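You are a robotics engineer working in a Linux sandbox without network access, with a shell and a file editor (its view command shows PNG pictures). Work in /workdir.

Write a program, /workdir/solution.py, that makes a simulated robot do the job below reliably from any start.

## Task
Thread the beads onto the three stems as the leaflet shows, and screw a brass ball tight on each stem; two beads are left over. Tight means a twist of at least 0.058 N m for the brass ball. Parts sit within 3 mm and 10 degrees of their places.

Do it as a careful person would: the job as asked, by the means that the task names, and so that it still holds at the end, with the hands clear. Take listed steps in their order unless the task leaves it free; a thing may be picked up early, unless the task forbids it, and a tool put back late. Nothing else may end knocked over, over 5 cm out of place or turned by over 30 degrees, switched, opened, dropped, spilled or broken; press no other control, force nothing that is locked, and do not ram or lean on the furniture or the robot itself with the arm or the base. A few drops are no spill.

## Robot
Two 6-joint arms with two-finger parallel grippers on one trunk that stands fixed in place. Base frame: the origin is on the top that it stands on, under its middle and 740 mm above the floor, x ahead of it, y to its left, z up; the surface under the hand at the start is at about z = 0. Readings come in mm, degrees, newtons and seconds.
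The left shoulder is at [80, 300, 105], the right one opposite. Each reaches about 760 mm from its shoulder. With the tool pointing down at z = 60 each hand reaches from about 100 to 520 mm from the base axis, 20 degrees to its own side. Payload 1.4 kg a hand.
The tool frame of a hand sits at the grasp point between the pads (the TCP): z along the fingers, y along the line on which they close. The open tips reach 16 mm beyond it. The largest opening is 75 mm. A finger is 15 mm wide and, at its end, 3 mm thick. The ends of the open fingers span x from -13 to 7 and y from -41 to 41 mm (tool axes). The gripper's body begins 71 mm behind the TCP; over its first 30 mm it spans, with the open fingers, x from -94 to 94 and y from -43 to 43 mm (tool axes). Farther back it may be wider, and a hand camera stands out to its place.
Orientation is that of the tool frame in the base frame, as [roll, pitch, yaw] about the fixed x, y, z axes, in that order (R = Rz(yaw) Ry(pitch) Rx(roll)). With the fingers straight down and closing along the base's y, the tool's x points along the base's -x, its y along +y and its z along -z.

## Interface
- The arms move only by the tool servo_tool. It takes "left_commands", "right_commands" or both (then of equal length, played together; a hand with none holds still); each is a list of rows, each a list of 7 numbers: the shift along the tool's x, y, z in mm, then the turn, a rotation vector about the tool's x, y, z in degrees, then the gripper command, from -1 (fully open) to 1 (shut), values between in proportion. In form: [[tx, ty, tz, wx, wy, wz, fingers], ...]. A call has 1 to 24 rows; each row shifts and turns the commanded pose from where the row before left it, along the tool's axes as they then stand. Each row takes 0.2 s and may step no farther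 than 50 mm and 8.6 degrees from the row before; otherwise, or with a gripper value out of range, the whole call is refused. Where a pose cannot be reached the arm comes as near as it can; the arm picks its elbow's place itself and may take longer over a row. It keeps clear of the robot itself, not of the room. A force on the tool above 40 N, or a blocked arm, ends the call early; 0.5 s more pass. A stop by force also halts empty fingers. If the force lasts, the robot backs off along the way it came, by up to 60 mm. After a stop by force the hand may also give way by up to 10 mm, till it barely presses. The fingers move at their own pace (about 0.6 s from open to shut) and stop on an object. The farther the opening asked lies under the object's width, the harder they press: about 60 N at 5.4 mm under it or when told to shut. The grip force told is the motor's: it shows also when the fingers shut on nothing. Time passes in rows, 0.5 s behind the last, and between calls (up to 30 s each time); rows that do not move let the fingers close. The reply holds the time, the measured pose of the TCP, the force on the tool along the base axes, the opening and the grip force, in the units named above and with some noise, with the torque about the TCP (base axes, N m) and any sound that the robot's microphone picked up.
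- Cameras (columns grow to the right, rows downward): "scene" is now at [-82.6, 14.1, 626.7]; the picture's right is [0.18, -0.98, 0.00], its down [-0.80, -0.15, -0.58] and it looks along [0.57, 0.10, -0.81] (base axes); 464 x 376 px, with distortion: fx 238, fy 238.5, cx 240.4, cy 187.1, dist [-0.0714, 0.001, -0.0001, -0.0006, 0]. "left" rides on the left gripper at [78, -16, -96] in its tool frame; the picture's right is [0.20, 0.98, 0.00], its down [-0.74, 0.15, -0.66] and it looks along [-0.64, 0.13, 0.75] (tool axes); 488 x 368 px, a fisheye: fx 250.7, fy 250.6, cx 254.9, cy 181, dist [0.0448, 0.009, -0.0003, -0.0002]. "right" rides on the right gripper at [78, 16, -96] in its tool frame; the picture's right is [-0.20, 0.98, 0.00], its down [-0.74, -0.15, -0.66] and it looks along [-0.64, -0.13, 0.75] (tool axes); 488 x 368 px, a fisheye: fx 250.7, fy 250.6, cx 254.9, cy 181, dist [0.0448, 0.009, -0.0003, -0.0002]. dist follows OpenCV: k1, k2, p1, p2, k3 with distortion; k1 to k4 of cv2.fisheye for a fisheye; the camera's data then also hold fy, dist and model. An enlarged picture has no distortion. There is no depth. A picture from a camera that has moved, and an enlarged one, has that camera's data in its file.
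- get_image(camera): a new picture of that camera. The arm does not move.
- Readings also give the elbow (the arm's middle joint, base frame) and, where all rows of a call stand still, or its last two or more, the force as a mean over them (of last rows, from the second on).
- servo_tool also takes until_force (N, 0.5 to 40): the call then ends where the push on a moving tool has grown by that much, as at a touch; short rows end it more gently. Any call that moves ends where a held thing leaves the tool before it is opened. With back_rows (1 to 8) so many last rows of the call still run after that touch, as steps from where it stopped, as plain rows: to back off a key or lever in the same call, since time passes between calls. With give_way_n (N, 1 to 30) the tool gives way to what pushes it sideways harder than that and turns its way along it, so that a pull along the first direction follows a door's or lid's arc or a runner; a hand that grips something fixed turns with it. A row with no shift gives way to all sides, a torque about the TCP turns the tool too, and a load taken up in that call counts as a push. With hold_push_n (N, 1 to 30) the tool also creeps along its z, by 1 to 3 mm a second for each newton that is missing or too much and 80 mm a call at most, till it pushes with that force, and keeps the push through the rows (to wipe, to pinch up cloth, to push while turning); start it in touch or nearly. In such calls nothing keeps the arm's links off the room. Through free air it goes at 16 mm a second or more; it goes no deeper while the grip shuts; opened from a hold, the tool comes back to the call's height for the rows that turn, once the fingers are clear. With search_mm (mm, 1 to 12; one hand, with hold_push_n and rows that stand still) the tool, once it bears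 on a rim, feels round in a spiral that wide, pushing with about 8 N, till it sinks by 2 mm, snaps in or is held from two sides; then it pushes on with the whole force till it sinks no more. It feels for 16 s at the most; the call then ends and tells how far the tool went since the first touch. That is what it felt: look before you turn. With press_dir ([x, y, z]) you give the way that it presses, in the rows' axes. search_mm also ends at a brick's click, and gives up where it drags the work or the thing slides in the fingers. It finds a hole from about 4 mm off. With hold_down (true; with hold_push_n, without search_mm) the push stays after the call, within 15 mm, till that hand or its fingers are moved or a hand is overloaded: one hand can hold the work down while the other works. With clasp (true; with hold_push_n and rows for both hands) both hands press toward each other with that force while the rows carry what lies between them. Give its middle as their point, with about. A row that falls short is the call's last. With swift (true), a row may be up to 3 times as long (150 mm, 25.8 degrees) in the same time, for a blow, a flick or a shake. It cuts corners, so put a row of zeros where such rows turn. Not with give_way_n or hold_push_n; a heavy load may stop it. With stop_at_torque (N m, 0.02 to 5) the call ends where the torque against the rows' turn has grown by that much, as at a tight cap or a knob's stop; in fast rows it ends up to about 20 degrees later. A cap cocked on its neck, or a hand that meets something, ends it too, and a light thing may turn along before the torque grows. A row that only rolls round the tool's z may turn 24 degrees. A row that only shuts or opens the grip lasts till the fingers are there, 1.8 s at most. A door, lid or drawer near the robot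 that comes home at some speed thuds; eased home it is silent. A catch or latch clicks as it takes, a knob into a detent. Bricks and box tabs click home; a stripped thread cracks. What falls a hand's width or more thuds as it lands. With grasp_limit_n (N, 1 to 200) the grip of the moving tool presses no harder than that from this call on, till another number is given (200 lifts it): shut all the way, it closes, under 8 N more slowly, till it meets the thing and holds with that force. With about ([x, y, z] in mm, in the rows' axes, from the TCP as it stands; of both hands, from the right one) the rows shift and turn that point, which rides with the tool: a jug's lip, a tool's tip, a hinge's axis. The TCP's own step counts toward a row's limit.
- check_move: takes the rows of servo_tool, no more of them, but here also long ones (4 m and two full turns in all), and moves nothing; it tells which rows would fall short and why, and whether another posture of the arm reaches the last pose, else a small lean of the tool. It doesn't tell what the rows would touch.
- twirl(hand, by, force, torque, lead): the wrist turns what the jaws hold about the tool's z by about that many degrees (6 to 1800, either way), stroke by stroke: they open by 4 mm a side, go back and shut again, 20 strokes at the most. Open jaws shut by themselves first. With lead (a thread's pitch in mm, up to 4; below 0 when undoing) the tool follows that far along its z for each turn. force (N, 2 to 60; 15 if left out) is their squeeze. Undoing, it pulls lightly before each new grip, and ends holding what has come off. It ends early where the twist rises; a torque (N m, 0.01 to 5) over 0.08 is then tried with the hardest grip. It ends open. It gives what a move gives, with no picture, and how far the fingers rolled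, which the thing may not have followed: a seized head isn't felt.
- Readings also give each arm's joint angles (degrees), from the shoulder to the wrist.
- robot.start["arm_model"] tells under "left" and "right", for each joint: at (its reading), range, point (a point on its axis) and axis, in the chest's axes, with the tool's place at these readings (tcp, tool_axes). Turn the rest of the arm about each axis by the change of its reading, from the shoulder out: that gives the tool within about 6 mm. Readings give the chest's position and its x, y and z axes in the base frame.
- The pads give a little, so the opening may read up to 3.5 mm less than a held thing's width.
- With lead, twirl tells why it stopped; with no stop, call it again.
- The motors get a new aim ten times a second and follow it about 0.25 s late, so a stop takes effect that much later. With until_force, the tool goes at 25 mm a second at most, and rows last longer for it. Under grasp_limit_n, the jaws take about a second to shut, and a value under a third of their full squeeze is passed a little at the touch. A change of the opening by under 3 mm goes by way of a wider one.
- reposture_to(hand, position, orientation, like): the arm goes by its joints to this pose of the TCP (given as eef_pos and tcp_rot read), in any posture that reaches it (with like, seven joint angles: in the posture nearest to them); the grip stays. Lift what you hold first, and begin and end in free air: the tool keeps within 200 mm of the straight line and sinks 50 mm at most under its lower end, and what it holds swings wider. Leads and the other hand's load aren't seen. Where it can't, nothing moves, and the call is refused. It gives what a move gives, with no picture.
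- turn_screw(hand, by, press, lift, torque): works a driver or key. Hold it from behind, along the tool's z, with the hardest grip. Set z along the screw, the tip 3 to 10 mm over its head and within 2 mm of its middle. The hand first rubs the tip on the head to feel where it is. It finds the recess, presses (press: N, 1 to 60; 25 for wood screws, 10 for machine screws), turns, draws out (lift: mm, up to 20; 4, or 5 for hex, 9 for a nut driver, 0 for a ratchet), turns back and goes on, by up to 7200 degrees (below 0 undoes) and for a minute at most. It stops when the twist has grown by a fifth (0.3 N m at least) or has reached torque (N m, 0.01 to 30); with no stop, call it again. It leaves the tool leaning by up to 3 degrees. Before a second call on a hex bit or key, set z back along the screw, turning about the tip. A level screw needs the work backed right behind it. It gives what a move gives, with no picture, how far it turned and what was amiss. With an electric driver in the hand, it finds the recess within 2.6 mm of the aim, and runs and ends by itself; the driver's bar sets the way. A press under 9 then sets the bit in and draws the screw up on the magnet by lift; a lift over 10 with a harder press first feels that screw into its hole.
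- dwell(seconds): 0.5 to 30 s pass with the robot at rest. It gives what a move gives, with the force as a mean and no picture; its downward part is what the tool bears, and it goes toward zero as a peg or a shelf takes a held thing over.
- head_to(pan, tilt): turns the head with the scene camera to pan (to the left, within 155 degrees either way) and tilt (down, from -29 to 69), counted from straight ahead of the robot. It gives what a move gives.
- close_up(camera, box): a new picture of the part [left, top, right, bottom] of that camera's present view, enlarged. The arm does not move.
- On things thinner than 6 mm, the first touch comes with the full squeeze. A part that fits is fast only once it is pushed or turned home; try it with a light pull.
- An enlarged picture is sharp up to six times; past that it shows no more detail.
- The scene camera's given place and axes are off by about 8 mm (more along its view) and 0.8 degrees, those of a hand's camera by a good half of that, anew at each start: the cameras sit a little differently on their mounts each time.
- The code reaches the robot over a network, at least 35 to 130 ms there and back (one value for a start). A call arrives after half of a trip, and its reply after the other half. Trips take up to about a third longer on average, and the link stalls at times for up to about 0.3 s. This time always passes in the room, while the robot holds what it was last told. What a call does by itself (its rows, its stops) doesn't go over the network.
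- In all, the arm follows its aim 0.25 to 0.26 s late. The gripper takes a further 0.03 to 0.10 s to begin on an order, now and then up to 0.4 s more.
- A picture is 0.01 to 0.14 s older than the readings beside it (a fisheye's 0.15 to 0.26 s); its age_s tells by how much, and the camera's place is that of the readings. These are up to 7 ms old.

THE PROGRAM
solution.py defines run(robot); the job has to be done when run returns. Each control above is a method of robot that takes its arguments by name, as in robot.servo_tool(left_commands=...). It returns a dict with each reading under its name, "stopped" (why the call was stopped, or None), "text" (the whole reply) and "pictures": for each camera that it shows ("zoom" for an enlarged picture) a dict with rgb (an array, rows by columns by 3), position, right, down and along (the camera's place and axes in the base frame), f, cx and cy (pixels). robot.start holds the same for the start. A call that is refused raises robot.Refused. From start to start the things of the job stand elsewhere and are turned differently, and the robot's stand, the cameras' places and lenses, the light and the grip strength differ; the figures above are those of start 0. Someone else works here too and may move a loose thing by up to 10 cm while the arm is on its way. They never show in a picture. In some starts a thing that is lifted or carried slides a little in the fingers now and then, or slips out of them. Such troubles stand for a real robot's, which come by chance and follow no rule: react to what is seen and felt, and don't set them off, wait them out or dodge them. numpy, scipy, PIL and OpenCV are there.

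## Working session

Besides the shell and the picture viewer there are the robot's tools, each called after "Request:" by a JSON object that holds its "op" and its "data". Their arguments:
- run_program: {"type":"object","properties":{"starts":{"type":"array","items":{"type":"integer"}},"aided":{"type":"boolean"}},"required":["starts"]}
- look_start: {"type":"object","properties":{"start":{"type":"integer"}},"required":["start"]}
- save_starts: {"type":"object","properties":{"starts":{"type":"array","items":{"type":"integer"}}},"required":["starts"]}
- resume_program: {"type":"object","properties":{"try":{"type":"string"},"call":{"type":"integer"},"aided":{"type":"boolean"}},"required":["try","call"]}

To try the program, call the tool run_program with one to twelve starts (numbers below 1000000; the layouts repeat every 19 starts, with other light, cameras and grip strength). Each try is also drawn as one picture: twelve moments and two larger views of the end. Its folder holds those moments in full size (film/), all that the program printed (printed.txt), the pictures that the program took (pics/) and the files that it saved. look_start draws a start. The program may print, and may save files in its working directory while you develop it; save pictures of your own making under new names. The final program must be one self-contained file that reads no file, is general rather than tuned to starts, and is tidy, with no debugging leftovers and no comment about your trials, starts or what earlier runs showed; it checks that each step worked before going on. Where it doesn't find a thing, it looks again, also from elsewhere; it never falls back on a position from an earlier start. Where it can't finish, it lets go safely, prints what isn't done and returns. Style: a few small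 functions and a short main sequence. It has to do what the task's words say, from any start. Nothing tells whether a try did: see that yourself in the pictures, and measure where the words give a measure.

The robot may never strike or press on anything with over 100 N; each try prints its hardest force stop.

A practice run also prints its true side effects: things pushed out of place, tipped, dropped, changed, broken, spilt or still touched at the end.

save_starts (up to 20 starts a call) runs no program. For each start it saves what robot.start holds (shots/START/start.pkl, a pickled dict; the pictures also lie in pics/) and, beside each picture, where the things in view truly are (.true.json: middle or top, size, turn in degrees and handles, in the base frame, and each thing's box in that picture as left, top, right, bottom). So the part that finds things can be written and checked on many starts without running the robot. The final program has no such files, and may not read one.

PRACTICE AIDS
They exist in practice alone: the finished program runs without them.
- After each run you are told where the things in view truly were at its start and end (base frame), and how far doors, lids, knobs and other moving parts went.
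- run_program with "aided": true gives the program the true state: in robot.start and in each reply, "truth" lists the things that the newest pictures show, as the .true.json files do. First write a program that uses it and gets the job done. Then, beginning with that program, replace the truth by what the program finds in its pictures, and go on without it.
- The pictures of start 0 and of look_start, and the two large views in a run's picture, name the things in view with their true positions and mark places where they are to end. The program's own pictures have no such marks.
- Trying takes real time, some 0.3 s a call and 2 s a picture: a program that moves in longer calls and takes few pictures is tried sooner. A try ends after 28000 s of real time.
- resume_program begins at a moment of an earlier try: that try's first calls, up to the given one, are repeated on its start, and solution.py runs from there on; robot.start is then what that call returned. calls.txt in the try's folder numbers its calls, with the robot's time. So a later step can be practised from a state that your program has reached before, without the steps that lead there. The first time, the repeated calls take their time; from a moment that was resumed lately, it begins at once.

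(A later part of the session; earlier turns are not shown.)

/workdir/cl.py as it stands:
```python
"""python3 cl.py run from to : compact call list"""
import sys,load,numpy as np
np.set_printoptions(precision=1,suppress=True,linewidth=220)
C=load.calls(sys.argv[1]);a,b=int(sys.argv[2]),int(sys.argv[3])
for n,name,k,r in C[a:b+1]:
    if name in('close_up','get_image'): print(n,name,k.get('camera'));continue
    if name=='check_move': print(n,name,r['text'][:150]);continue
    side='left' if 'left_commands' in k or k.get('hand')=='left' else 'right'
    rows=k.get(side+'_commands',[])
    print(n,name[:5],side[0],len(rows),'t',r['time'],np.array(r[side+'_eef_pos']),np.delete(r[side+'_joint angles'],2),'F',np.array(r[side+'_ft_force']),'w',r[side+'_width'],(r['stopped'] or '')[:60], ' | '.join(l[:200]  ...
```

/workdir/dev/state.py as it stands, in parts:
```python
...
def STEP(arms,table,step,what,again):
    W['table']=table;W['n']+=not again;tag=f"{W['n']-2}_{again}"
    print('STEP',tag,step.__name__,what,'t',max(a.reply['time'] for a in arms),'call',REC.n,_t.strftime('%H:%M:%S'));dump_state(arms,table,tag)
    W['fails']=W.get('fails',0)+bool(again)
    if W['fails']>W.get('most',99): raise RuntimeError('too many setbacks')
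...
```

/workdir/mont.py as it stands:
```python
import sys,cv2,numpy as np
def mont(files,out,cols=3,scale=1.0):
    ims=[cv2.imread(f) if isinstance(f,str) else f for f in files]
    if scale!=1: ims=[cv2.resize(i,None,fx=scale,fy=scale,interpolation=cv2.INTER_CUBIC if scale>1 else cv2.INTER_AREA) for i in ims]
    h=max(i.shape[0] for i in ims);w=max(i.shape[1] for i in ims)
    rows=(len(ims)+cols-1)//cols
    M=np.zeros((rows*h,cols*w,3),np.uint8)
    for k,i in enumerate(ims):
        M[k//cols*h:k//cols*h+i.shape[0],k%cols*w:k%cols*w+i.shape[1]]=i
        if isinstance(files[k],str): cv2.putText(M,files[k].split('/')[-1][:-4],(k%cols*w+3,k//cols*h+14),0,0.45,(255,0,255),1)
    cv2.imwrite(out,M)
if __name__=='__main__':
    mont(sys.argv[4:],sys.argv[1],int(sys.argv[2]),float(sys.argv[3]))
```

View /workdir/v/a.png

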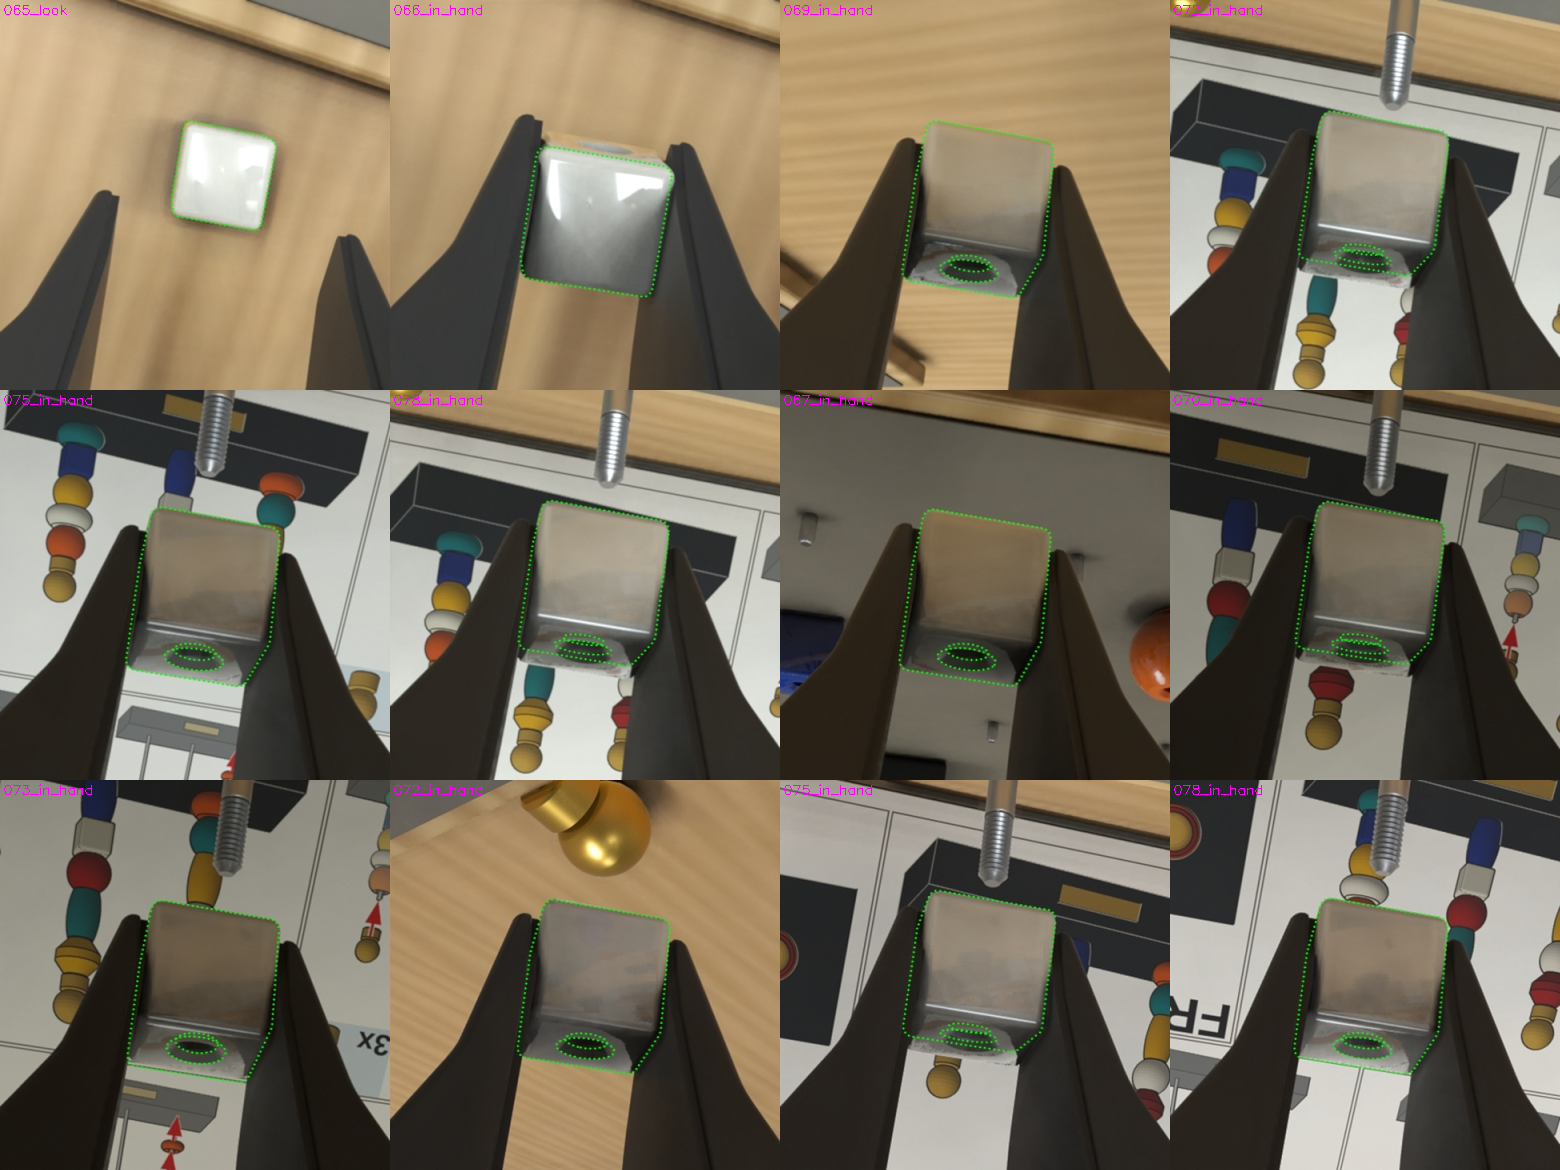

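```bash
cd /workdir && cat > lg.sh <<'E'
# sh lg.sh run from to
sed -n "/STEP $2/,/STEP $3/p" runs/$1/log.txt | grep -v "check_move\|nudge\|survey\| base \|lowered" | cut -c1-${4:-150}
E
echo 69; sh lg.sh 025_start69 1_0 1_2 | head -50; echo 71;  sh lg.sh 025_start71 1_1 1_2 | head -40; echo 66; sh lg.sh 025_start66 10_0 10_1; echo 64; sh lg.sh 025_start64 10_0 10_1
```

```text
69
STEP 1_0 put_on_stem (('teal', 'round'), 0) t 123.9 call 77 14:28:53
  plan [ 212.56 -136.92   10.37] 46 right 6.5 [8. 0.] [-1.5  0.   9. ] 34.6
   fit 22 look 1 [-4.56  1.15  1.09] 44 [('teal round', 69), ('teal double-cone', 45), ('teal disc', 39), ('teal barrel', 36)]
   TRUE look ('teal', 'round') depth 3.1 across [ 2.41 -0.77  1.27] tilt 136 44
  plan [ 208.   -135.77   10.39] 44 right 4.2 [ 2. -5.] [-3.  0.  9.] 34.6
   shut round 19.9 14.8
   TRUE hand ('teal', 'round') depth 2.3 across [2.37 0.11 1.58] tilt 136 45
   fit 23 in hand 23 [-4.06  0.11 10.51] moved [-0.78  0.26  0.56] 1.2
  hover [10. 40.]
   TRUE hand ('teal', 'round') depth 5.0 across [-0.17 -0.09 -0.95] tilt 178 8
   fit 26 in hand 44 [-1.47  0.18  5.87] moved [ 2.59  0.06 -4.64] 8.4
   tilt 8.2 gap 10.8
  hover [10. 32.]
   TRUE hand ('teal', 'round') depth 4.6 across [-0.13  0.4  -0.33] tilt 173 0
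   fit 29 in hand 37 [-1.31  0.23  5.79] moved [ 0.16  0.05 -0.09] 0.4
   tilt 0.2 gap 8.6
   TRUE hand ('teal', 'round') depth 1.9 across [ 0.34 -0.34  0.97] tilt 121 4
   fit 30 in hand 50 [-3.49  0.19  8.06] moved [-2.18 -0.04  2.27] 1.9
   threaded [  8.48   4.83 -17.53] 4.2
  hover [10. 34.]
   TRUE hand ('teal', 'round') depth 1.5 across [-0.01 -0.04 -0.05] tilt 124 2
   fit 33 in hand 50 [-3.62  0.19  8.05] moved [-0.13 -0.   -0.01] 1.3
   tilt 1.6 gap 7.9
   TRUE hand ('teal', 'round') depth 0.2 across [ 0.4  -0.74  1.36] tilt 104 2
   fit 34 in hand 48 [-5.17  0.09  8.52] moved [-1.55 -0.09  0.47] 0.1
   threaded [ 7.28  1.47 -2.51] 2.1
  hover [10. 36.]
   TRUE hand ('teal', 'round') depth 0.9 across [-0.11  0.03 -0.42] tilt 106 0
   fit 37 in hand 48 [-4.11  0.18  7.53] moved [ 1.06  0.09 -0.99] 0.1
   tilt 0.1 gap 7.9
   TRUE hand ('teal', 'round') depth -1.8 across [ 0.26 -0.43  0.87] tilt 102 2
   fit 38 in hand 48 [-6.06  0.19  9.25] moved [-1.95  0.01  1.73] 0.0
   threaded [ 1.33  0.26 -0.55] 1.8
Setback: the teal round doesn't go onto its stem
STEP 1_1 put_on_stem (('teal', 'round'), 0) t 224.7 call 143 14:31:16
  set down [145. -75.   0.] 80 [-150.  -44.]
   stopped: stopped in row 6 (right hand): the force on the tool passed its limit at 40 N (the readings are from after the stop); the commanded pose i
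Setback: stopped in row 6 (right hand): the force on the tool passed its limit at 40 N (the readings are from after the stop); the commanded pose is n
STEP 1_2 put_on_stem (('teal', 'round'), 0) t 262.5 call 161 14:32:18
71
STEP 1_1 put_on_stem (('teal', 'round'), 0) t 243.5 call 167 14:31:36
  plan [ 169.93 -281.72    9.92] 16 right 3.6 [53. 10.] [-1.5  0.   9. ] 34.6
   fit 32 look 1 [-0.44 -0.7  -1.09] 1 [('teal round', 47), ('teal disc', 39), ('teal barrel', 38), ('teal double-cone', 33)]
   TRUE look ('teal', 'round') depth -0.3 across [1.08 0.64 0.91] tilt 118 1
  plan [ 169.49 -282.43    8.7 ] 0 right 3.0 [70. 25.] [ 1.5  0.  10.3] 34.6
   shut round 20.0 14.2
   TRUE hand ('teal', 'round') depth -7.8 across [ 1.37 -0.14  1.03] tilt 122 16
   fit 33 in hand 30 [-4.76  0.33 15.68] moved [-4.85 -0.21  4.99] 16.2
  hover [10. 41.]
   TRUE hand ('teal', 'round') depth 0.2 across [ 0.02 -0.42  0.09] tilt 121 36
   fit 36 in hand 39 [-0.26  0.12 10.55] moved [ 4.49 -0.21 -5.13] 35.2
   tilt 35.7 gap 10.4
Setback: the teal round lies askew in the fingers
STEP 1_2 put_on_stem (('teal', 'round'), 0) t 304.8 call 199 14:33:54
66
STEP 10_0 put_on_stem (('teal', 'disc'), 2) t 776.4 call 520 14:44:23
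  plan [ 303.   -316.82   24.12] 77 right 10.4 [-90.  35.] [-1.5  0.   9. ] 38.6
   fit 136 look 1 [  4.08 -13.07 -17.39] 15 [('teal disc', 51), ('teal double-cone', 21)]
   TRUE look ('teal', 'disc') depth -8.7 across [ 1.93  0.49 -0.92] tilt 52 15
  plan [ 307.08 -329.88    7.53] 15 right 3.8 [-80.   5.] [ 0.   0.  10.3] 38.6
   fit 137 look 1 [0.27 7.22 3.77] 75 [('teal disc', 49), ('teal double-cone', 13)]
   TRUE look ('teal', 'disc') depth 0.0 across [ 2.36  0.29 -0.26] tilt 52 75
  plan [ 307.35 -322.66   12.04] 75 right 4.5 [-89. -40.] [-3.   0.  10.3] 38.6
   fit 138 look 1 [-2.13  1.31 -0.76] 51 [('teal disc', 101), ('teal double-cone', 42)]
   TRUE look ('teal', 'disc') depth -0.3 across [ 4.46 -1.01 -0.61] tilt 52 51
  plan [ 305.22 -321.35   10.75] 51 right 5.3 [-87.  -5.] [ 3.   0.  11.6] 38.6
   fit 139 look 1 [1.97 0.28 0.98] 90 [('teal disc', 48), ('teal double-cone', 28)]
   TRUE look ('teal', 'disc') depth 0.9 across [ 2.6  -1.    0.15] tilt 52 90
  plan [ 307.19 -321.07   12.3 ] 90 right 6.4 [-92. -40.] [-3.  0.  9.] 38.6
   fit 140 look 1 [-2.05 -0.61 -1.36] 51 [('teal disc', 100), ('teal double-cone', 43)]
   TRUE look ('teal', 'disc') depth -0.7 across [ 4.5  -0.65 -0.58] tilt 52 51
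  plan [ 305.14 -321.68   10.75] 51 right 5.0 [-87. -10.] [ 3.   0.  10.3] 38.6
   fit 141 look 1 [ 2.56 -0.9  -0.14] 45 [('teal disc', 41), ('teal double-cone', 27)]
   TRUE look ('teal', 'disc') depth -0.6 across [ 1.96  0.02 -0.17] tilt 52 45
  plan [ 307.7  -322.57   10.3 ] 45 right 3.8 [-89.  -5.] [1.5 0.  9. ] 38.6
   shut disc 23.8 13.8
   TRUE hand ('teal', 'disc') depth 0.6 across [ 1.83  0.27 -0.49] tilt 52 46
   fit 142 in hand 36 [2.59 0.11 6.09] moved [ 1.27  0.28 -2.32] 1.1
  hover [11. 41.]
   TRUE hand ('teal', 'disc') depth 8.7 across [-0.48  1.44 -1.98] tilt 6 39
   fit 145 in hand 32 [ 6.03  0.04 -0.54] moved [ 3.44 -0.07 -6.63] 38.9
   tilt 38.7 gap 13.1
Setback: the teal disc lies askew in the fingers
STEP 10_1 put_on_stem (('teal', 'disc'), 2) t 860.1 call 570 14:46:35
64
STEP 10_0 put_on_stem (('teal', 'disc'), 2) t 794.8 call 548 14:45:08
  plan [ 266.8  -283.36   24.09] 76 right 11.4 [-91.  20.] [-1.5  0.   9. ] 38.6
   fit 137 look 2 [ 3.52  7.64 -3.82] 30 [('teal disc', 35), ('teal double-cone', 17)]
   TRUE look ('teal', 'disc') depth 15.2 across [ 3.49 -2.19  1.75] tilt 52 30
  plan [ 270.33 -275.72   21.15] 30 right 3.0 [-92.  -5.] [-1.5  0.   9. ] 38.6
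   shut disc 0.3 23.5
Setback: the fingers didn't close on the disc
STEP 10_1 put_on_stem (('teal', 'disc'), 2) t 822.5 call 561 14:45:50
```

```bash
cd /workdir && python3 mont.py v/a.png 6 0.62 runs/025_start69/fits/0{22,23,26,29,30,34}* runs/025_start71/fits/0{22,23,24,32,33,36}* runs/025_start66/fits/1{36,37,38,39,42,45}* runs/025_start64/fits/1{37,40,41,42,43,44}*; sh lg.sh 025_start71 1_0 1_1 | head -14
```

```text
STEP 1_0 put_on_stem (('teal', 'round'), 0) t 130.6 call 84 14:28:01
  plan [ 170.46 -281.77   10.31] 75 right 14.2 [ 79. -30.] [-3.   0.  12.9] 26.6
   fit 22 look 1 [-1.13 -4.51  1.27] 58 [('teal round', 57), ('teal double-cone', 50), ('teal barrel', 40), ('teal disc', 35)]
   TRUE look ('teal', 'round') depth 1.7 across [0.87 4.35 0.15] tilt 118 58
  plan [ 169.33 -286.28   10.35] 58 right 7.4 [111. -20.] [-1.5 -0.   9. ] 34.6
   fit 23 look 1 [2.62 0.52 0.86] 61 [('teal round', 75), ('teal double-cone', 50), ('teal disc', 33), ('teal barrel', 31)]
   TRUE look ('teal', 'round') depth 2.0 across [-1.66  3.4   0.68] tilt 118 61
  plan [ 171.95 -285.76   10.31] 61 right 4.8 [-20. -20.] [-3.   0.  10.3] 34.6
   fit 24 look 1 [-6.65  5.6   1.17] 74 [('teal round', 44), ('teal double-cone', 35), ('teal disc', 33), ('teal barrel', 32)]
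   TRUE look ('teal', 'round') depth 2.3 across [ 4.87 -1.37  0.79] tilt 118 74
  plan [ 165.29 -280.17   10.31] 74 right 9.4 [ 68. -30.] [-4.5  0.  11.6] 34.6
   fit 25 look 2 [ 3.52 -5.53  0.76] 58 [('teal round', 56), ('teal double-cone', 42), ('teal disc', 38), ('teal barrel', 31)]
   TRUE look ('teal', 'round') depth 1.3 across [1.42 3.8  0.18] tilt 118 58
  plan [ 168.81 -285.7    10.35] 58 right 7.7 [111. -10.] [-1.5 -0.   9. ] 34.6
```

View /workdir/v/a.png

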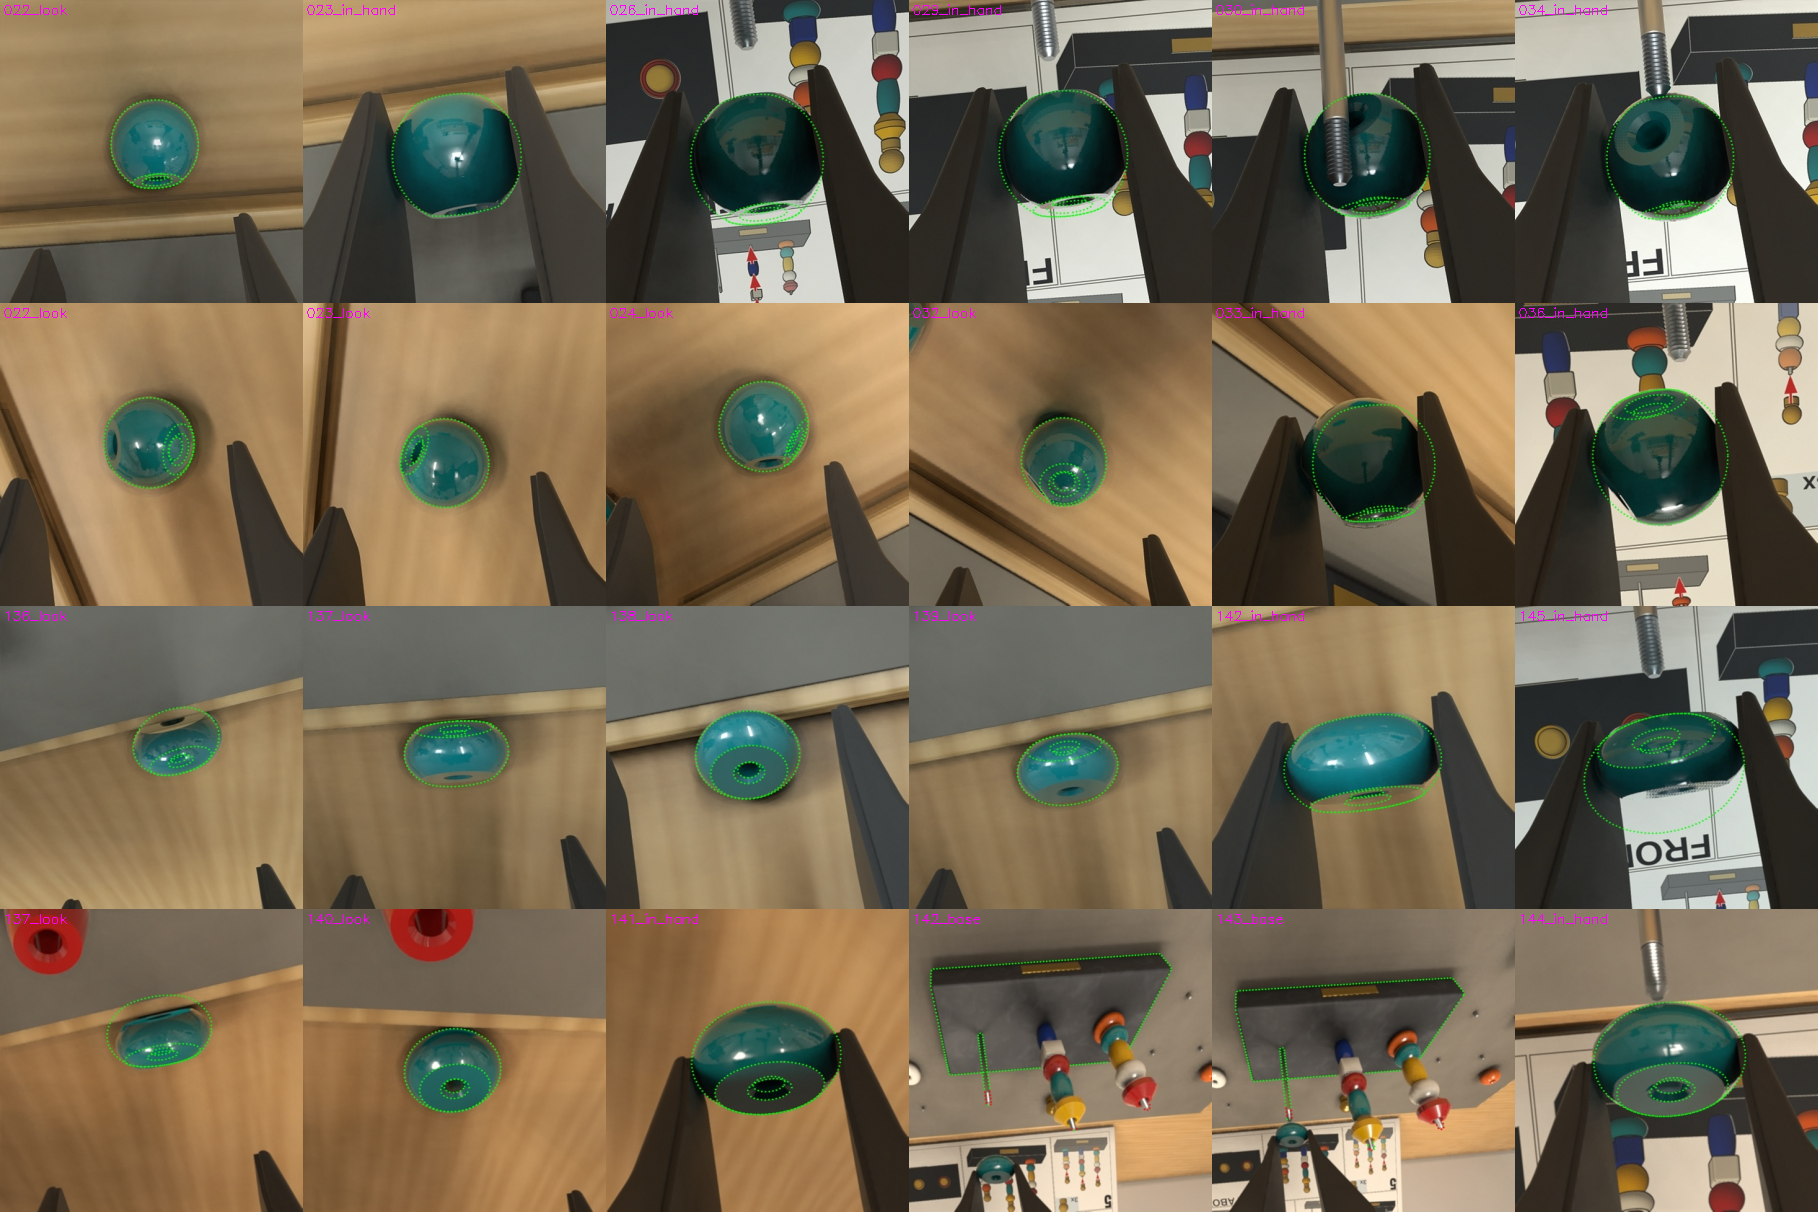

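```bash
cd /workdir && python3 cl.py runs/025_start69 152 164 | cut -c1-200; ls runs/025_start69/film | tail -5; for r in 58 60 73 62; do echo $r; n=$(grep -A60 "fell short" runs/025_start$r/log.txt | grep STEP | sed 's/.*call \([0-9]*\).*/\1/' | head -1); python3 cl.py runs/025_start$r $((n-5)) $n | cut -c1-330; done
```

```text
152 close_up scene
153 close_up scene
154 close_up scene
155 close_up scene
156 check_move every row is in reach
157 repos r 0 t 249.9 [ 185.1 -530.8  219.5] [-61.2  -6.9  88.9  78.2  91.    1.5] F [-0.2  1.3 -2.1] w 19.8  
158 servo r 24 t 255.3 [ 284.5 -211.7  109.6] [ 49.  -15.7 130.   54.6 118.  -59.6] F [3.2 3.1 3.1] w 19.8  
159 servo r 20 t 259.9 [126.2 -84.9  71.2] [114.1 -20.7 153.1  41.3 134.8 -95. ] F [-1.6  2.1  2.3] w 19.8  
160 servo r 10 t 261.7 [136.  -82.9  35.7] [ 110.8  -13.6  158.8   27.1  134.8 -100.1] F [1.1 0.2 2. ] w 19.8 stopped in row 6 (right hand): the force on the tool passed  
161 repos r 0 t 262.5 [135.8 -82.9  35.8] [ 110.8  -13.6  158.8   27.1  134.8 -100.1] F [-0.3  0.5  0.1] w 19.8  
162 servo r 9 t 264.9 [136.3 -84.6  67.1] [ 110.8  -20.8  154.4   38.7  134.7 -100.4] F [ 1.9  0.7 -4.9] w 19.8  
163 repos r 0 t 265.7 [136.6 -84.7  67. ] [ 110.7  -20.8  154.4   38.7  134.8 -100.4] F [ 0.1 -0.1  0.1] w 19.8  
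164 servo r 24 t 271.2 [ 308.6 -356.7  146.6] [  4.9 -12.  113.9  62.8 108.1 -38.4] F [-4.9 -0.3 -4.7] w 19.8  
07_349s.png
08_464s.png
09_607s.png
10_657s.png
11_739s.png
58
317 servo l 13 t 500.2 [231.2 389.3 123.3] [-31.6 -31.  128.1  59.9  78.7 -26.2] F [ 1.6 -0.1  3.7] w 34.7  
318 servo l 8 t 502.5 [233.2 390.   71.8] [-31.8 -31.5 140.4  47.4  77.9 -27.6] F [4.4 0.  3.9] w 34.7  
319 close_up left
320 check_move every row is in reach
321 servo l 10 t 505.4 [234.1 389.2  60.5] [-31.5 -31.  142.7  44.6  78.1 -27.2] F [0.  2.4 4.1] w 34.7  left hand out of reach, approached as far as the arm can: row 2 (row 2: the arm would meet the robot's body; short by 12.0 mm and 0.0 degrees)
322 repos l 0 t 506.2 [234.6 389.6  60.7] [-31.6 -31.  142.7  44.5  78.  -27.2] F [-1.1  0.6 -0.5] w 34.7  
60
73 check_move every row is in reach
74 servo l 1 t 125.1 [208.8 155.5  75.1] [ 41.5 -15.6 128.4  57.5  97.   42.6] F [-4.4  2.1 -4.1] w 39.0  
75 repos l 0 t 125.9 [208.8 155.5  75.1] [ 41.6 -15.7 128.4  57.5  97.1  42.5] F [-0.8  0.1 -0.5] w 39.0  
76 servo l 24 t 128.5 [186.8 181.7  66.2] [ 54.4 -18.5 133.4  57.9 102.6   2.6] F [ 4.4 -4.6  2.7] w 39.0  left hand out of reach, approached as far as the arm can: row 10 (row 10: the arm would meet the robot's body; short by 2.0 mm and 7.0 degrees)
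77 servo l 8 t 130.7 [191.1 188.4  66.4] [ 56.1 -17.1 133.3  58.8 103.6  -9.5] F [-1.   4.2 -2.9] w 39.0  
78 repos l 0 t 131.6 [191.1 188.2  66.3] [ 56.  -17.2 133.3  58.7 103.6  -9.4] F [ 0.6  0.2 -0.6] w 39.0  
73
285 servo l 8 t 437.6 [174.9 274.5  69.3] [ -3.3 -40.6 142.9  71.3  65.2 -71.1] F [ 2.4 -0.8  3.8] w 34.6  
286 close_up left
287 check_move left hand would fall short: row 19, 20, 21, 22, 23, 24 (row 19: the arm would meet the robot's body; short by 7.0 mm and 0.0 degrees; another posture 
288 check_move every row is in reach
289 servo l 10 t 443.0 [174.8 274.7  68.9] [ -3.4 -40.6 143.   71.3  65.2 -71.3] F [ 2.4 -1.4  3.5] w 34.6  left hand out of reach, approached as far as the arm can: row 1 (row 1: the arm would meet the robot's body; short by 10.0 mm and 5.0 degrees)
290 repos l 0 t 443.8 [174.5 274.7  69. ] [ -3.4 -40.5 143.   71.3  65.2 -71.3] F [ 0.9 -0.5 -0.8] w 34.6  
62
732 check_move left hand would fall short: row 17, 18, 19, 20, 21, 22, 23, 24 (row 17: the arm would meet the robot's body; short by 8.0 mm and 1.0 degrees; no clear
733 check_move every row is in reach
734 servo l 1 t 1259.6 [127.1 228.7  68.2] [ 31.8  -0.1 130.1  78.3  84.   10.1] F [0.7 0.2 2.3] w 27.6  
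735 servo l 8 t 1261.9 [125.5 224.7  67.7] [ 38.7   0.5 129.2  78.3  85.8   7.3] F [-4.1  5.  -1.6] w 27.6  
736 servo l 10 t 1262.9 [125.4 224.7  60. ] [ 38.4   0.6 130.7  76.   85.6   7.4] F [ 0.5 -0.9  3.4] w 27.6  left hand out of reach, approached as far as the arm can: row 2 (row 2: the arm would meet the robot's body; short by 11.0 mm and 0.0 degrees)
737 repos l 0 t 1263.7 [125.7 224.4  59.5] [ 38.4   0.8 130.6  75.9  85.6   7.4] F [-0.3  0.4 -0.9] w 27.6  
```

View /workdir/runs/025_start69/film.png

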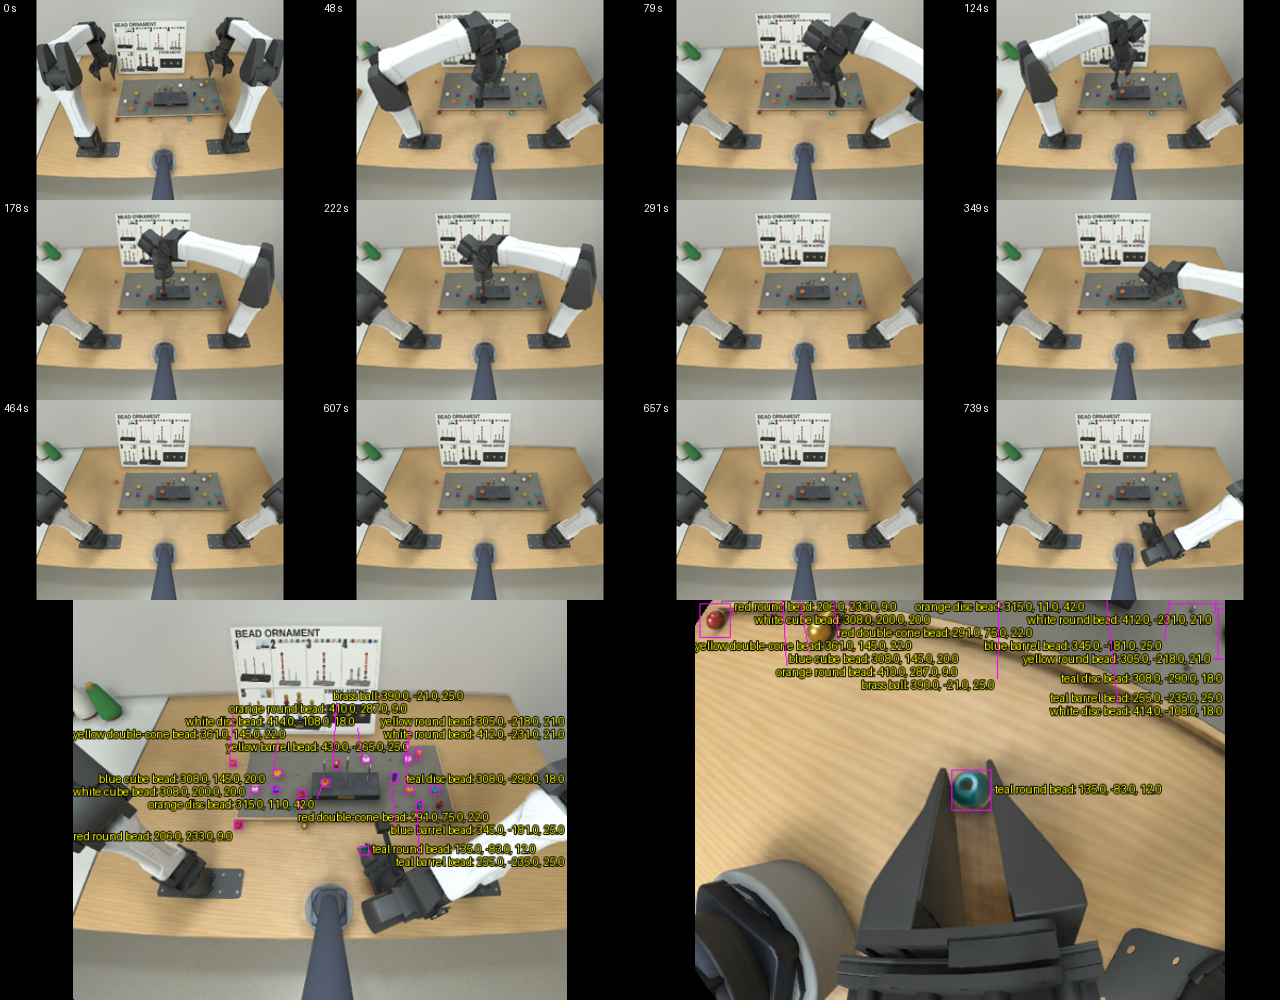

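```bash
cd /workdir && wc -l src/* && cat build.py && cat dev/state.py dev/m1.py && cat src/a_*.py src/b_*.py
```

```text
   73 src/a_geom.py
  133 src/b_track.py
  172 src/c_arm.py
   78 src/d_see.py
  180 src/e_things.py
  174 src/f_survey.py
  202 src/g_plan.py
  107 src/h_move.py
  131 src/i_look.py
  262 src/j_job.py
 1512 total
"""python3 build.py [dev/main.py]  -> solution.py (dev build with a dev main + recorder, or the final build)"""
import sys,glob,re
def source(dev=True):
    s=''.join(open(f).read() for f in sorted(glob.glob('/workdir/src/*.py')))
    if not dev: s=''.join(l for l in s.splitlines(True) if '#DEV' not in l)
    return s
if __name__=='__main__':
    if sys.argv[1:]==['final']: s=source(False)
    else: s=source()+'\nnp.set_printoptions(precision=2,suppress=True,linewidth=200)\n'+''.join(open(f).read() for f in sys.argv[1:])+open('devlog.py').read()
    compile(s,'solution.py','exec');open('solution.py','w').write(s);print(len(s.splitlines()),'lines')
import pickle,base64
W={'n':0}
def dump_state(arms,table,tag,**extra):
    d=dict(n=REC.n,arms=[{**{k:getattr(a,k) for k in ('errors','spread','aim','grip','q','width')},'held':a.held and (a.held.kind,a.held.pose)} for a in arms],
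        table={k:getattr(table,k) for k in ('base','board','leaflet','eye')},stacks=[[(t.kind,t.pose) for t in s] for s in table.stacks],
        sightings=[[(t.kind,t.pose,t.score) for t in s] for s in table.sightings],base0=table.board,**extra)
    import os;os.makedirs('states',exist_ok=True);pickle.dump(d,open(f'states/{tag}.pkl','wb'))
def STEP(arms,table,step,what,again):
    W['table']=table;W['n']+=not again;tag=f"{W['n']-2}_{again}"
    print('STEP',tag,step.__name__,what,'t',max(a.reply['time'] for a in arms),'call',REC.n,_t.strftime('%H:%M:%S'));dump_state(arms,table,tag)
    W['fails']=W.get('fails',0)+bool(again)
    if W['fails']>W.get('most',99): raise RuntimeError('too many setbacks')
def true_place(kind,near):
    B0=W['table'].board;b=B0[:3,3];B=np.array([min((315,265),key=lambda x:abs(x-b[0])),min((55,5,-45,-95,-145),key=lambda y:abs(y-b[1])),0.])
    T=[(apply(B0,np.array(t['centre'])-B+3.5*UP*(kind==BALL)),t) for t in REC.truth if t['name'].startswith(' '.join(kind))]
    T=[t for t in T if norm(t[0]-near)<25]
    return T[0] if T else (None,None)
def CHECK(arm,thing,what,prior):
    F=arm.tool() if what=='hand' else np.eye(4);at=apply(F,thing.centre);t,full=true_place(thing.kind,at);way=unit(at-arm.camera()[:3,3]);tb=W['table']
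    pickle.dump(dict(what=what,n=REC.n,side=arm.side,kind=thing.kind,pose=thing.pose,score=thing.score,truth=t,full=full,q=arm.q,tool=arm.tool(),errors=arm.errors,width=arm.width,prior=(prior.kind,prior.pose),shown=len(SHOWN),stacks=[[(x.kind,x.pose) for x in s] for s in tb.stacks],base=tb.base,board=tb.board),open('looks.pkl','ab'))
    if t is None: return
    d=(t-at)@way;print('   TRUE',what,thing.kind,'depth',round(d,1),'across',t-at-d*way,'tilt',full['tilt'],round(angle((F@thing.pose)[:3,2],UP)))
W['most']=10
def CUT(steps): return steps[:17]
import contextlib
import itertools
from collections import namedtuple

import cv2
import numpy as np
from numpy.linalg import inv, norm
from scipy.optimize import linear_sum_assignment
from scipy.spatial.transform import Rotation

X, Y, UP = np.eye(3)


# ---------------------------------------------------------------- geometry

def unit(v):
    return v / np.maximum(norm(v, axis=-1, keepdims=True), 1e-9)


def turn(degrees):
    """Rotation matrices of rotation vectors in degrees."""
    return Rotation.from_rotvec(np.array(degrees, float), degrees=True).as_matrix()


def rotvec(rotation):
    return Rotation.from_matrix(rotation.reshape(-1, 3, 3)).as_rotvec(degrees=True).reshape(rotation.shape[:-1])


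def frame(position=(0, 0, 0), rotation=np.eye(3)):
    pose = np.zeros(np.broadcast_shapes(np.shape(position)[:-1], rotation.shape[:-2]) + (4, 4))
    pose[..., :3, :3], pose[..., :3, 3], pose[..., 3, 3] = rotation, position, 1
    return pose


def apply(pose, points):
    return np.asarray(points) @ np.swapaxes(pose[..., :3, :3], -1, -2) + (pose[:3, 3] if pose.ndim == 2 else pose[..., None, :3, 3])


def shifted(pose, by):
    return frame(by) @ pose


def angle(a, b):
    return np.degrees(np.arccos(np.clip((unit(a) * unit(b)).sum(-1), -1, 1)))


def swing(a, b):
    """The shortest rotation that takes direction a to direction b."""
    return turn(unit(np.cross(a, b) + 1e-8 * X) * angle(a, b)[..., None])


def lathe(profile, n=48):
    """Points of a solid of revolution about z; profile holds (radius, z) pairs."""
    a = np.linspace(0, 2 * np.pi, n, endpoint=False)
    return np.vstack([np.c_[r * np.cos(a), r * np.sin(a), np.full(n, z)] for r, z in profile])


def arc(radius, height, start=-90, stop=90, n=25, centre=(0, 0)):
    a = np.radians(np.linspace(start, stop, n))
    return np.c_[radius * np.cos(a), height * np.sin(a)] + centre


def grid(*values):
    return np.array(list(itertools.product(*values)), float)


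def rounded(corners, radius):
    return (np.asarray(corners, float)[:, None] + lathe(arc(radius, radius, n=7), 12)).reshape(-1, 3)


def jacobian(function, x, step=1e-3):
    y = function(x)
    return np.column_stack([(function(x + step * e) - y) / step for e in np.eye(len(x))])


# ---------------------------------------------------------------- pictures

def camera_pose(picture):
    axes = np.column_stack([picture["right"], picture["down"], picture["along"]])
    return frame(picture["position"], Rotation.from_matrix(axes).as_matrix())


def project(picture, points):
    """Pixels of points that are given in the camera's frame."""
    x, y, z = np.moveaxis(np.asarray(points, float), -1, 0)
    side = np.maximum(np.hypot(x, y), 1e-9)
    if picture.get("model") == "fisheye":
        a = np.arctan2(side, z)
        scale = a * np.polyval([*picture["dist"][::-1], 1], a * a) / side
    else:
        z = np.maximum(z, 1)
        k1, k2 = picture.get("dist", (0, 0))[:2]
        scale = np.polyval([k2, k1, 1], np.minimum(side / z, 1.6) ** 2) / z
    return np.stack([picture["cx"] + picture["f"] * x * scale,
                     picture["cy"] + picture.get("fy", picture["f"]) * y * scale], -1)


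def sample(image, pixels):
    pixels = pixels.astype(np.float32)
    return cv2.remap(image, pixels[..., 0], pixels[..., 1], cv2.INTER_LINEAR, borderMode=cv2.BORDER_REPLICATE)


def log_colours(picture, blur=0.8):
    return cv2.GaussianBlur(np.log(picture["rgb"].astype(np.float32) + 12), (0, 0), blur)


def cover(picture, solids):
    """Mask of the pixels that these convex solids (points in the camera's frame) take up."""
    mask = np.zeros(picture["rgb"].shape[:2], np.uint8)
    for points in solids:
        cv2.fillConvexPoly(mask, cv2.convexHull(np.clip(project(picture, points), -9000, 9000).astype(np.int32)), 1)
    return mask


def outline(picture, points, pose, hidden, spacing):
    """Visible samples along a convex solid's silhouette: their places on it, pixels and outward normals."""
    pixels = project(picture, apply(pose, points))
    a = cv2.convexHull(pixels.astype(np.float32), returnPoints=False).ravel()
    b = np.roll(a, -1)
    sides = pixels[b] - pixels[a]
    lengths = np.linalg.norm(sides, axis=1)
    ends = np.cumsum(lengths)
    at = np.arange(spacing / 2, ends[-1], max(spacing, ends[-1] / 400))
    k = np.searchsorted(ends, at)
    places = points[b[k]] + ((ends[k] - at) / lengths[k])[:, None] * (points[a[k]] - points[b[k]])
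    pixels = project(picture, apply(pose, places))
    column, row = np.round(pixels).astype(int).T
    seen = (column > 2) & (row > 2) & (column < hidden.shape[1] - 3) & (row < hidden.shape[0] - 3)
    seen[seen] = hidden[row[seen], column[seen]] == 0
    return places[seen], pixels[seen], unit(sides[k] @ [[0, -1], [1, 0]])[seen]


def edge_strength(image, pixels, normals, offsets, step):
    """How clear an edge lies at these offsets along the normals; step(inside, outside) rates two colours."""
    def colours(shift):
        line = pixels[:, None] + normals[:, None] * (offsets + shift)[:, None]
        along = (normals @ [[0, 1], [-1, 0]])[:, None]
        return sum(sample(image, line + s * along) for s in (-2, 0, 2)) / 3
    return step(colours(-0.75), colours(0.75))


def darker(inside, outside):
    return np.maximum((outside - inside).mean(-1), 0)


def differs(inside, outside):
    return np.linalg.norm(outside - inside, axis=-1) * 0.6


def best_guess(strength, offsets, slopes, spread):
    """Annealed random search for the change of state that lays most samples on edges."""
    rng = np.random.default_rng(0)
    mean, rows = np.zeros(len(spread)), np.arange(len(strength))
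    for _ in range(8):
        guesses = rng.multivariate_normal(mean, spread, 500, method="eigh")
        moves = guesses @ slopes.T
        width = max(0.25 * np.median(moves.std(0)) / (offsets[1] - offsets[0]), 0.5)
        soft = cv2.GaussianBlur(strength, (0, 1), width)
        scores = soft[rows, np.clip(np.searchsorted(offsets, moves), 0, len(offsets) - 1)].sum(1)
        best = guesses[np.argsort(-scores)[:40]]
        mean, spread = best.mean(0), 0.8 * np.cov(best.T) + 0.2 * spread
    return mean


def track(picture, solids, place, state, spread, reaches, spacing=5):
    """Fit a state so that the silhouettes of solids lie on the picture's edges.

    solids holds (points, step) pairs; place(state, masks) gives their poses in the camera's frame and,
    with masks, also what hides each. state and spread are the prior's mean and covariance.
    Returns the new state, its covariance and, for each solid, the share of its outline that was found.
    """
    image, start, stiffness = log_colours(picture), state, np.linalg.inv(spread)
    for reach in reaches:
        poses, masks = place(state, True)
        lines = [outline(picture, s[0], p, m, spacing) for s, p, m in zip(solids, poses, masks)]
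        owner = np.concatenate([np.full(len(line[0]), i) for i, line in enumerate(lines)])
        if len(owner) < 10:
            return start, spread, np.zeros(len(solids))
        pixels, normals = (np.vstack([line[k] for line in lines]) for k in (1, 2))
        offsets = np.arange(-reach, reach + 0.01, 0.25 if reach < 10 else 0.5)
        strength = np.vstack([edge_strength(image, *line[1:], offsets, s[1]) for s, line in zip(solids, lines) if len(line[0])])

        def moves(x):
            now = np.vstack([project(picture, apply(p, line[0])) for p, line in zip(place(x, False), lines)])
            return ((now - pixels) * normals).sum(1)
        slopes = jacobian(moves, state)
        if reach > 4:
            limit = np.linalg.inv(stiffness + slopes.T @ slopes / len(slopes) * (3 / reach) ** 2)
            state = state + best_guess(np.float32(strength / (strength + 0.08)), offsets, slopes, limit)
            continue
        peak = np.clip(strength.argmax(1), 1, len(offsets) - 2)
        before, top, after = (strength[np.arange(len(peak)), peak + k] for k in (-1, 0, 1))
        found = offsets[peak] + 0.125 * np.clip((after - before) / np.maximum(2 * top - before - after, 1e-6), -1, 1)
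        trust = (top >= np.maximum(before, after)) * np.minimum(top / 0.06, 1) ** 2
        change = np.zeros(len(state))
        for _ in range(6):
            misfit = found - slopes @ change
            weights = trust / (1 + (misfit / (0.25 * reach)) ** 2)
            information = stiffness + slopes.T * weights @ slopes
            change = np.linalg.solve(information, slopes.T @ (weights * found) - stiffness @ (state - start))
        state = state + change
    good = (np.abs(misfit) < 1.2) * (trust > 0.1)
    if DEBUG is not None: DEBUG[:] = [pixels + normals * (slopes @ change)[:, None], good]  #DEV
    return state, np.linalg.inv(information), np.array([good[owner == i].mean() if (owner == i).sum() > 20 else np.nan for i in range(len(solids))])
DEBUG = []  #DEV
```

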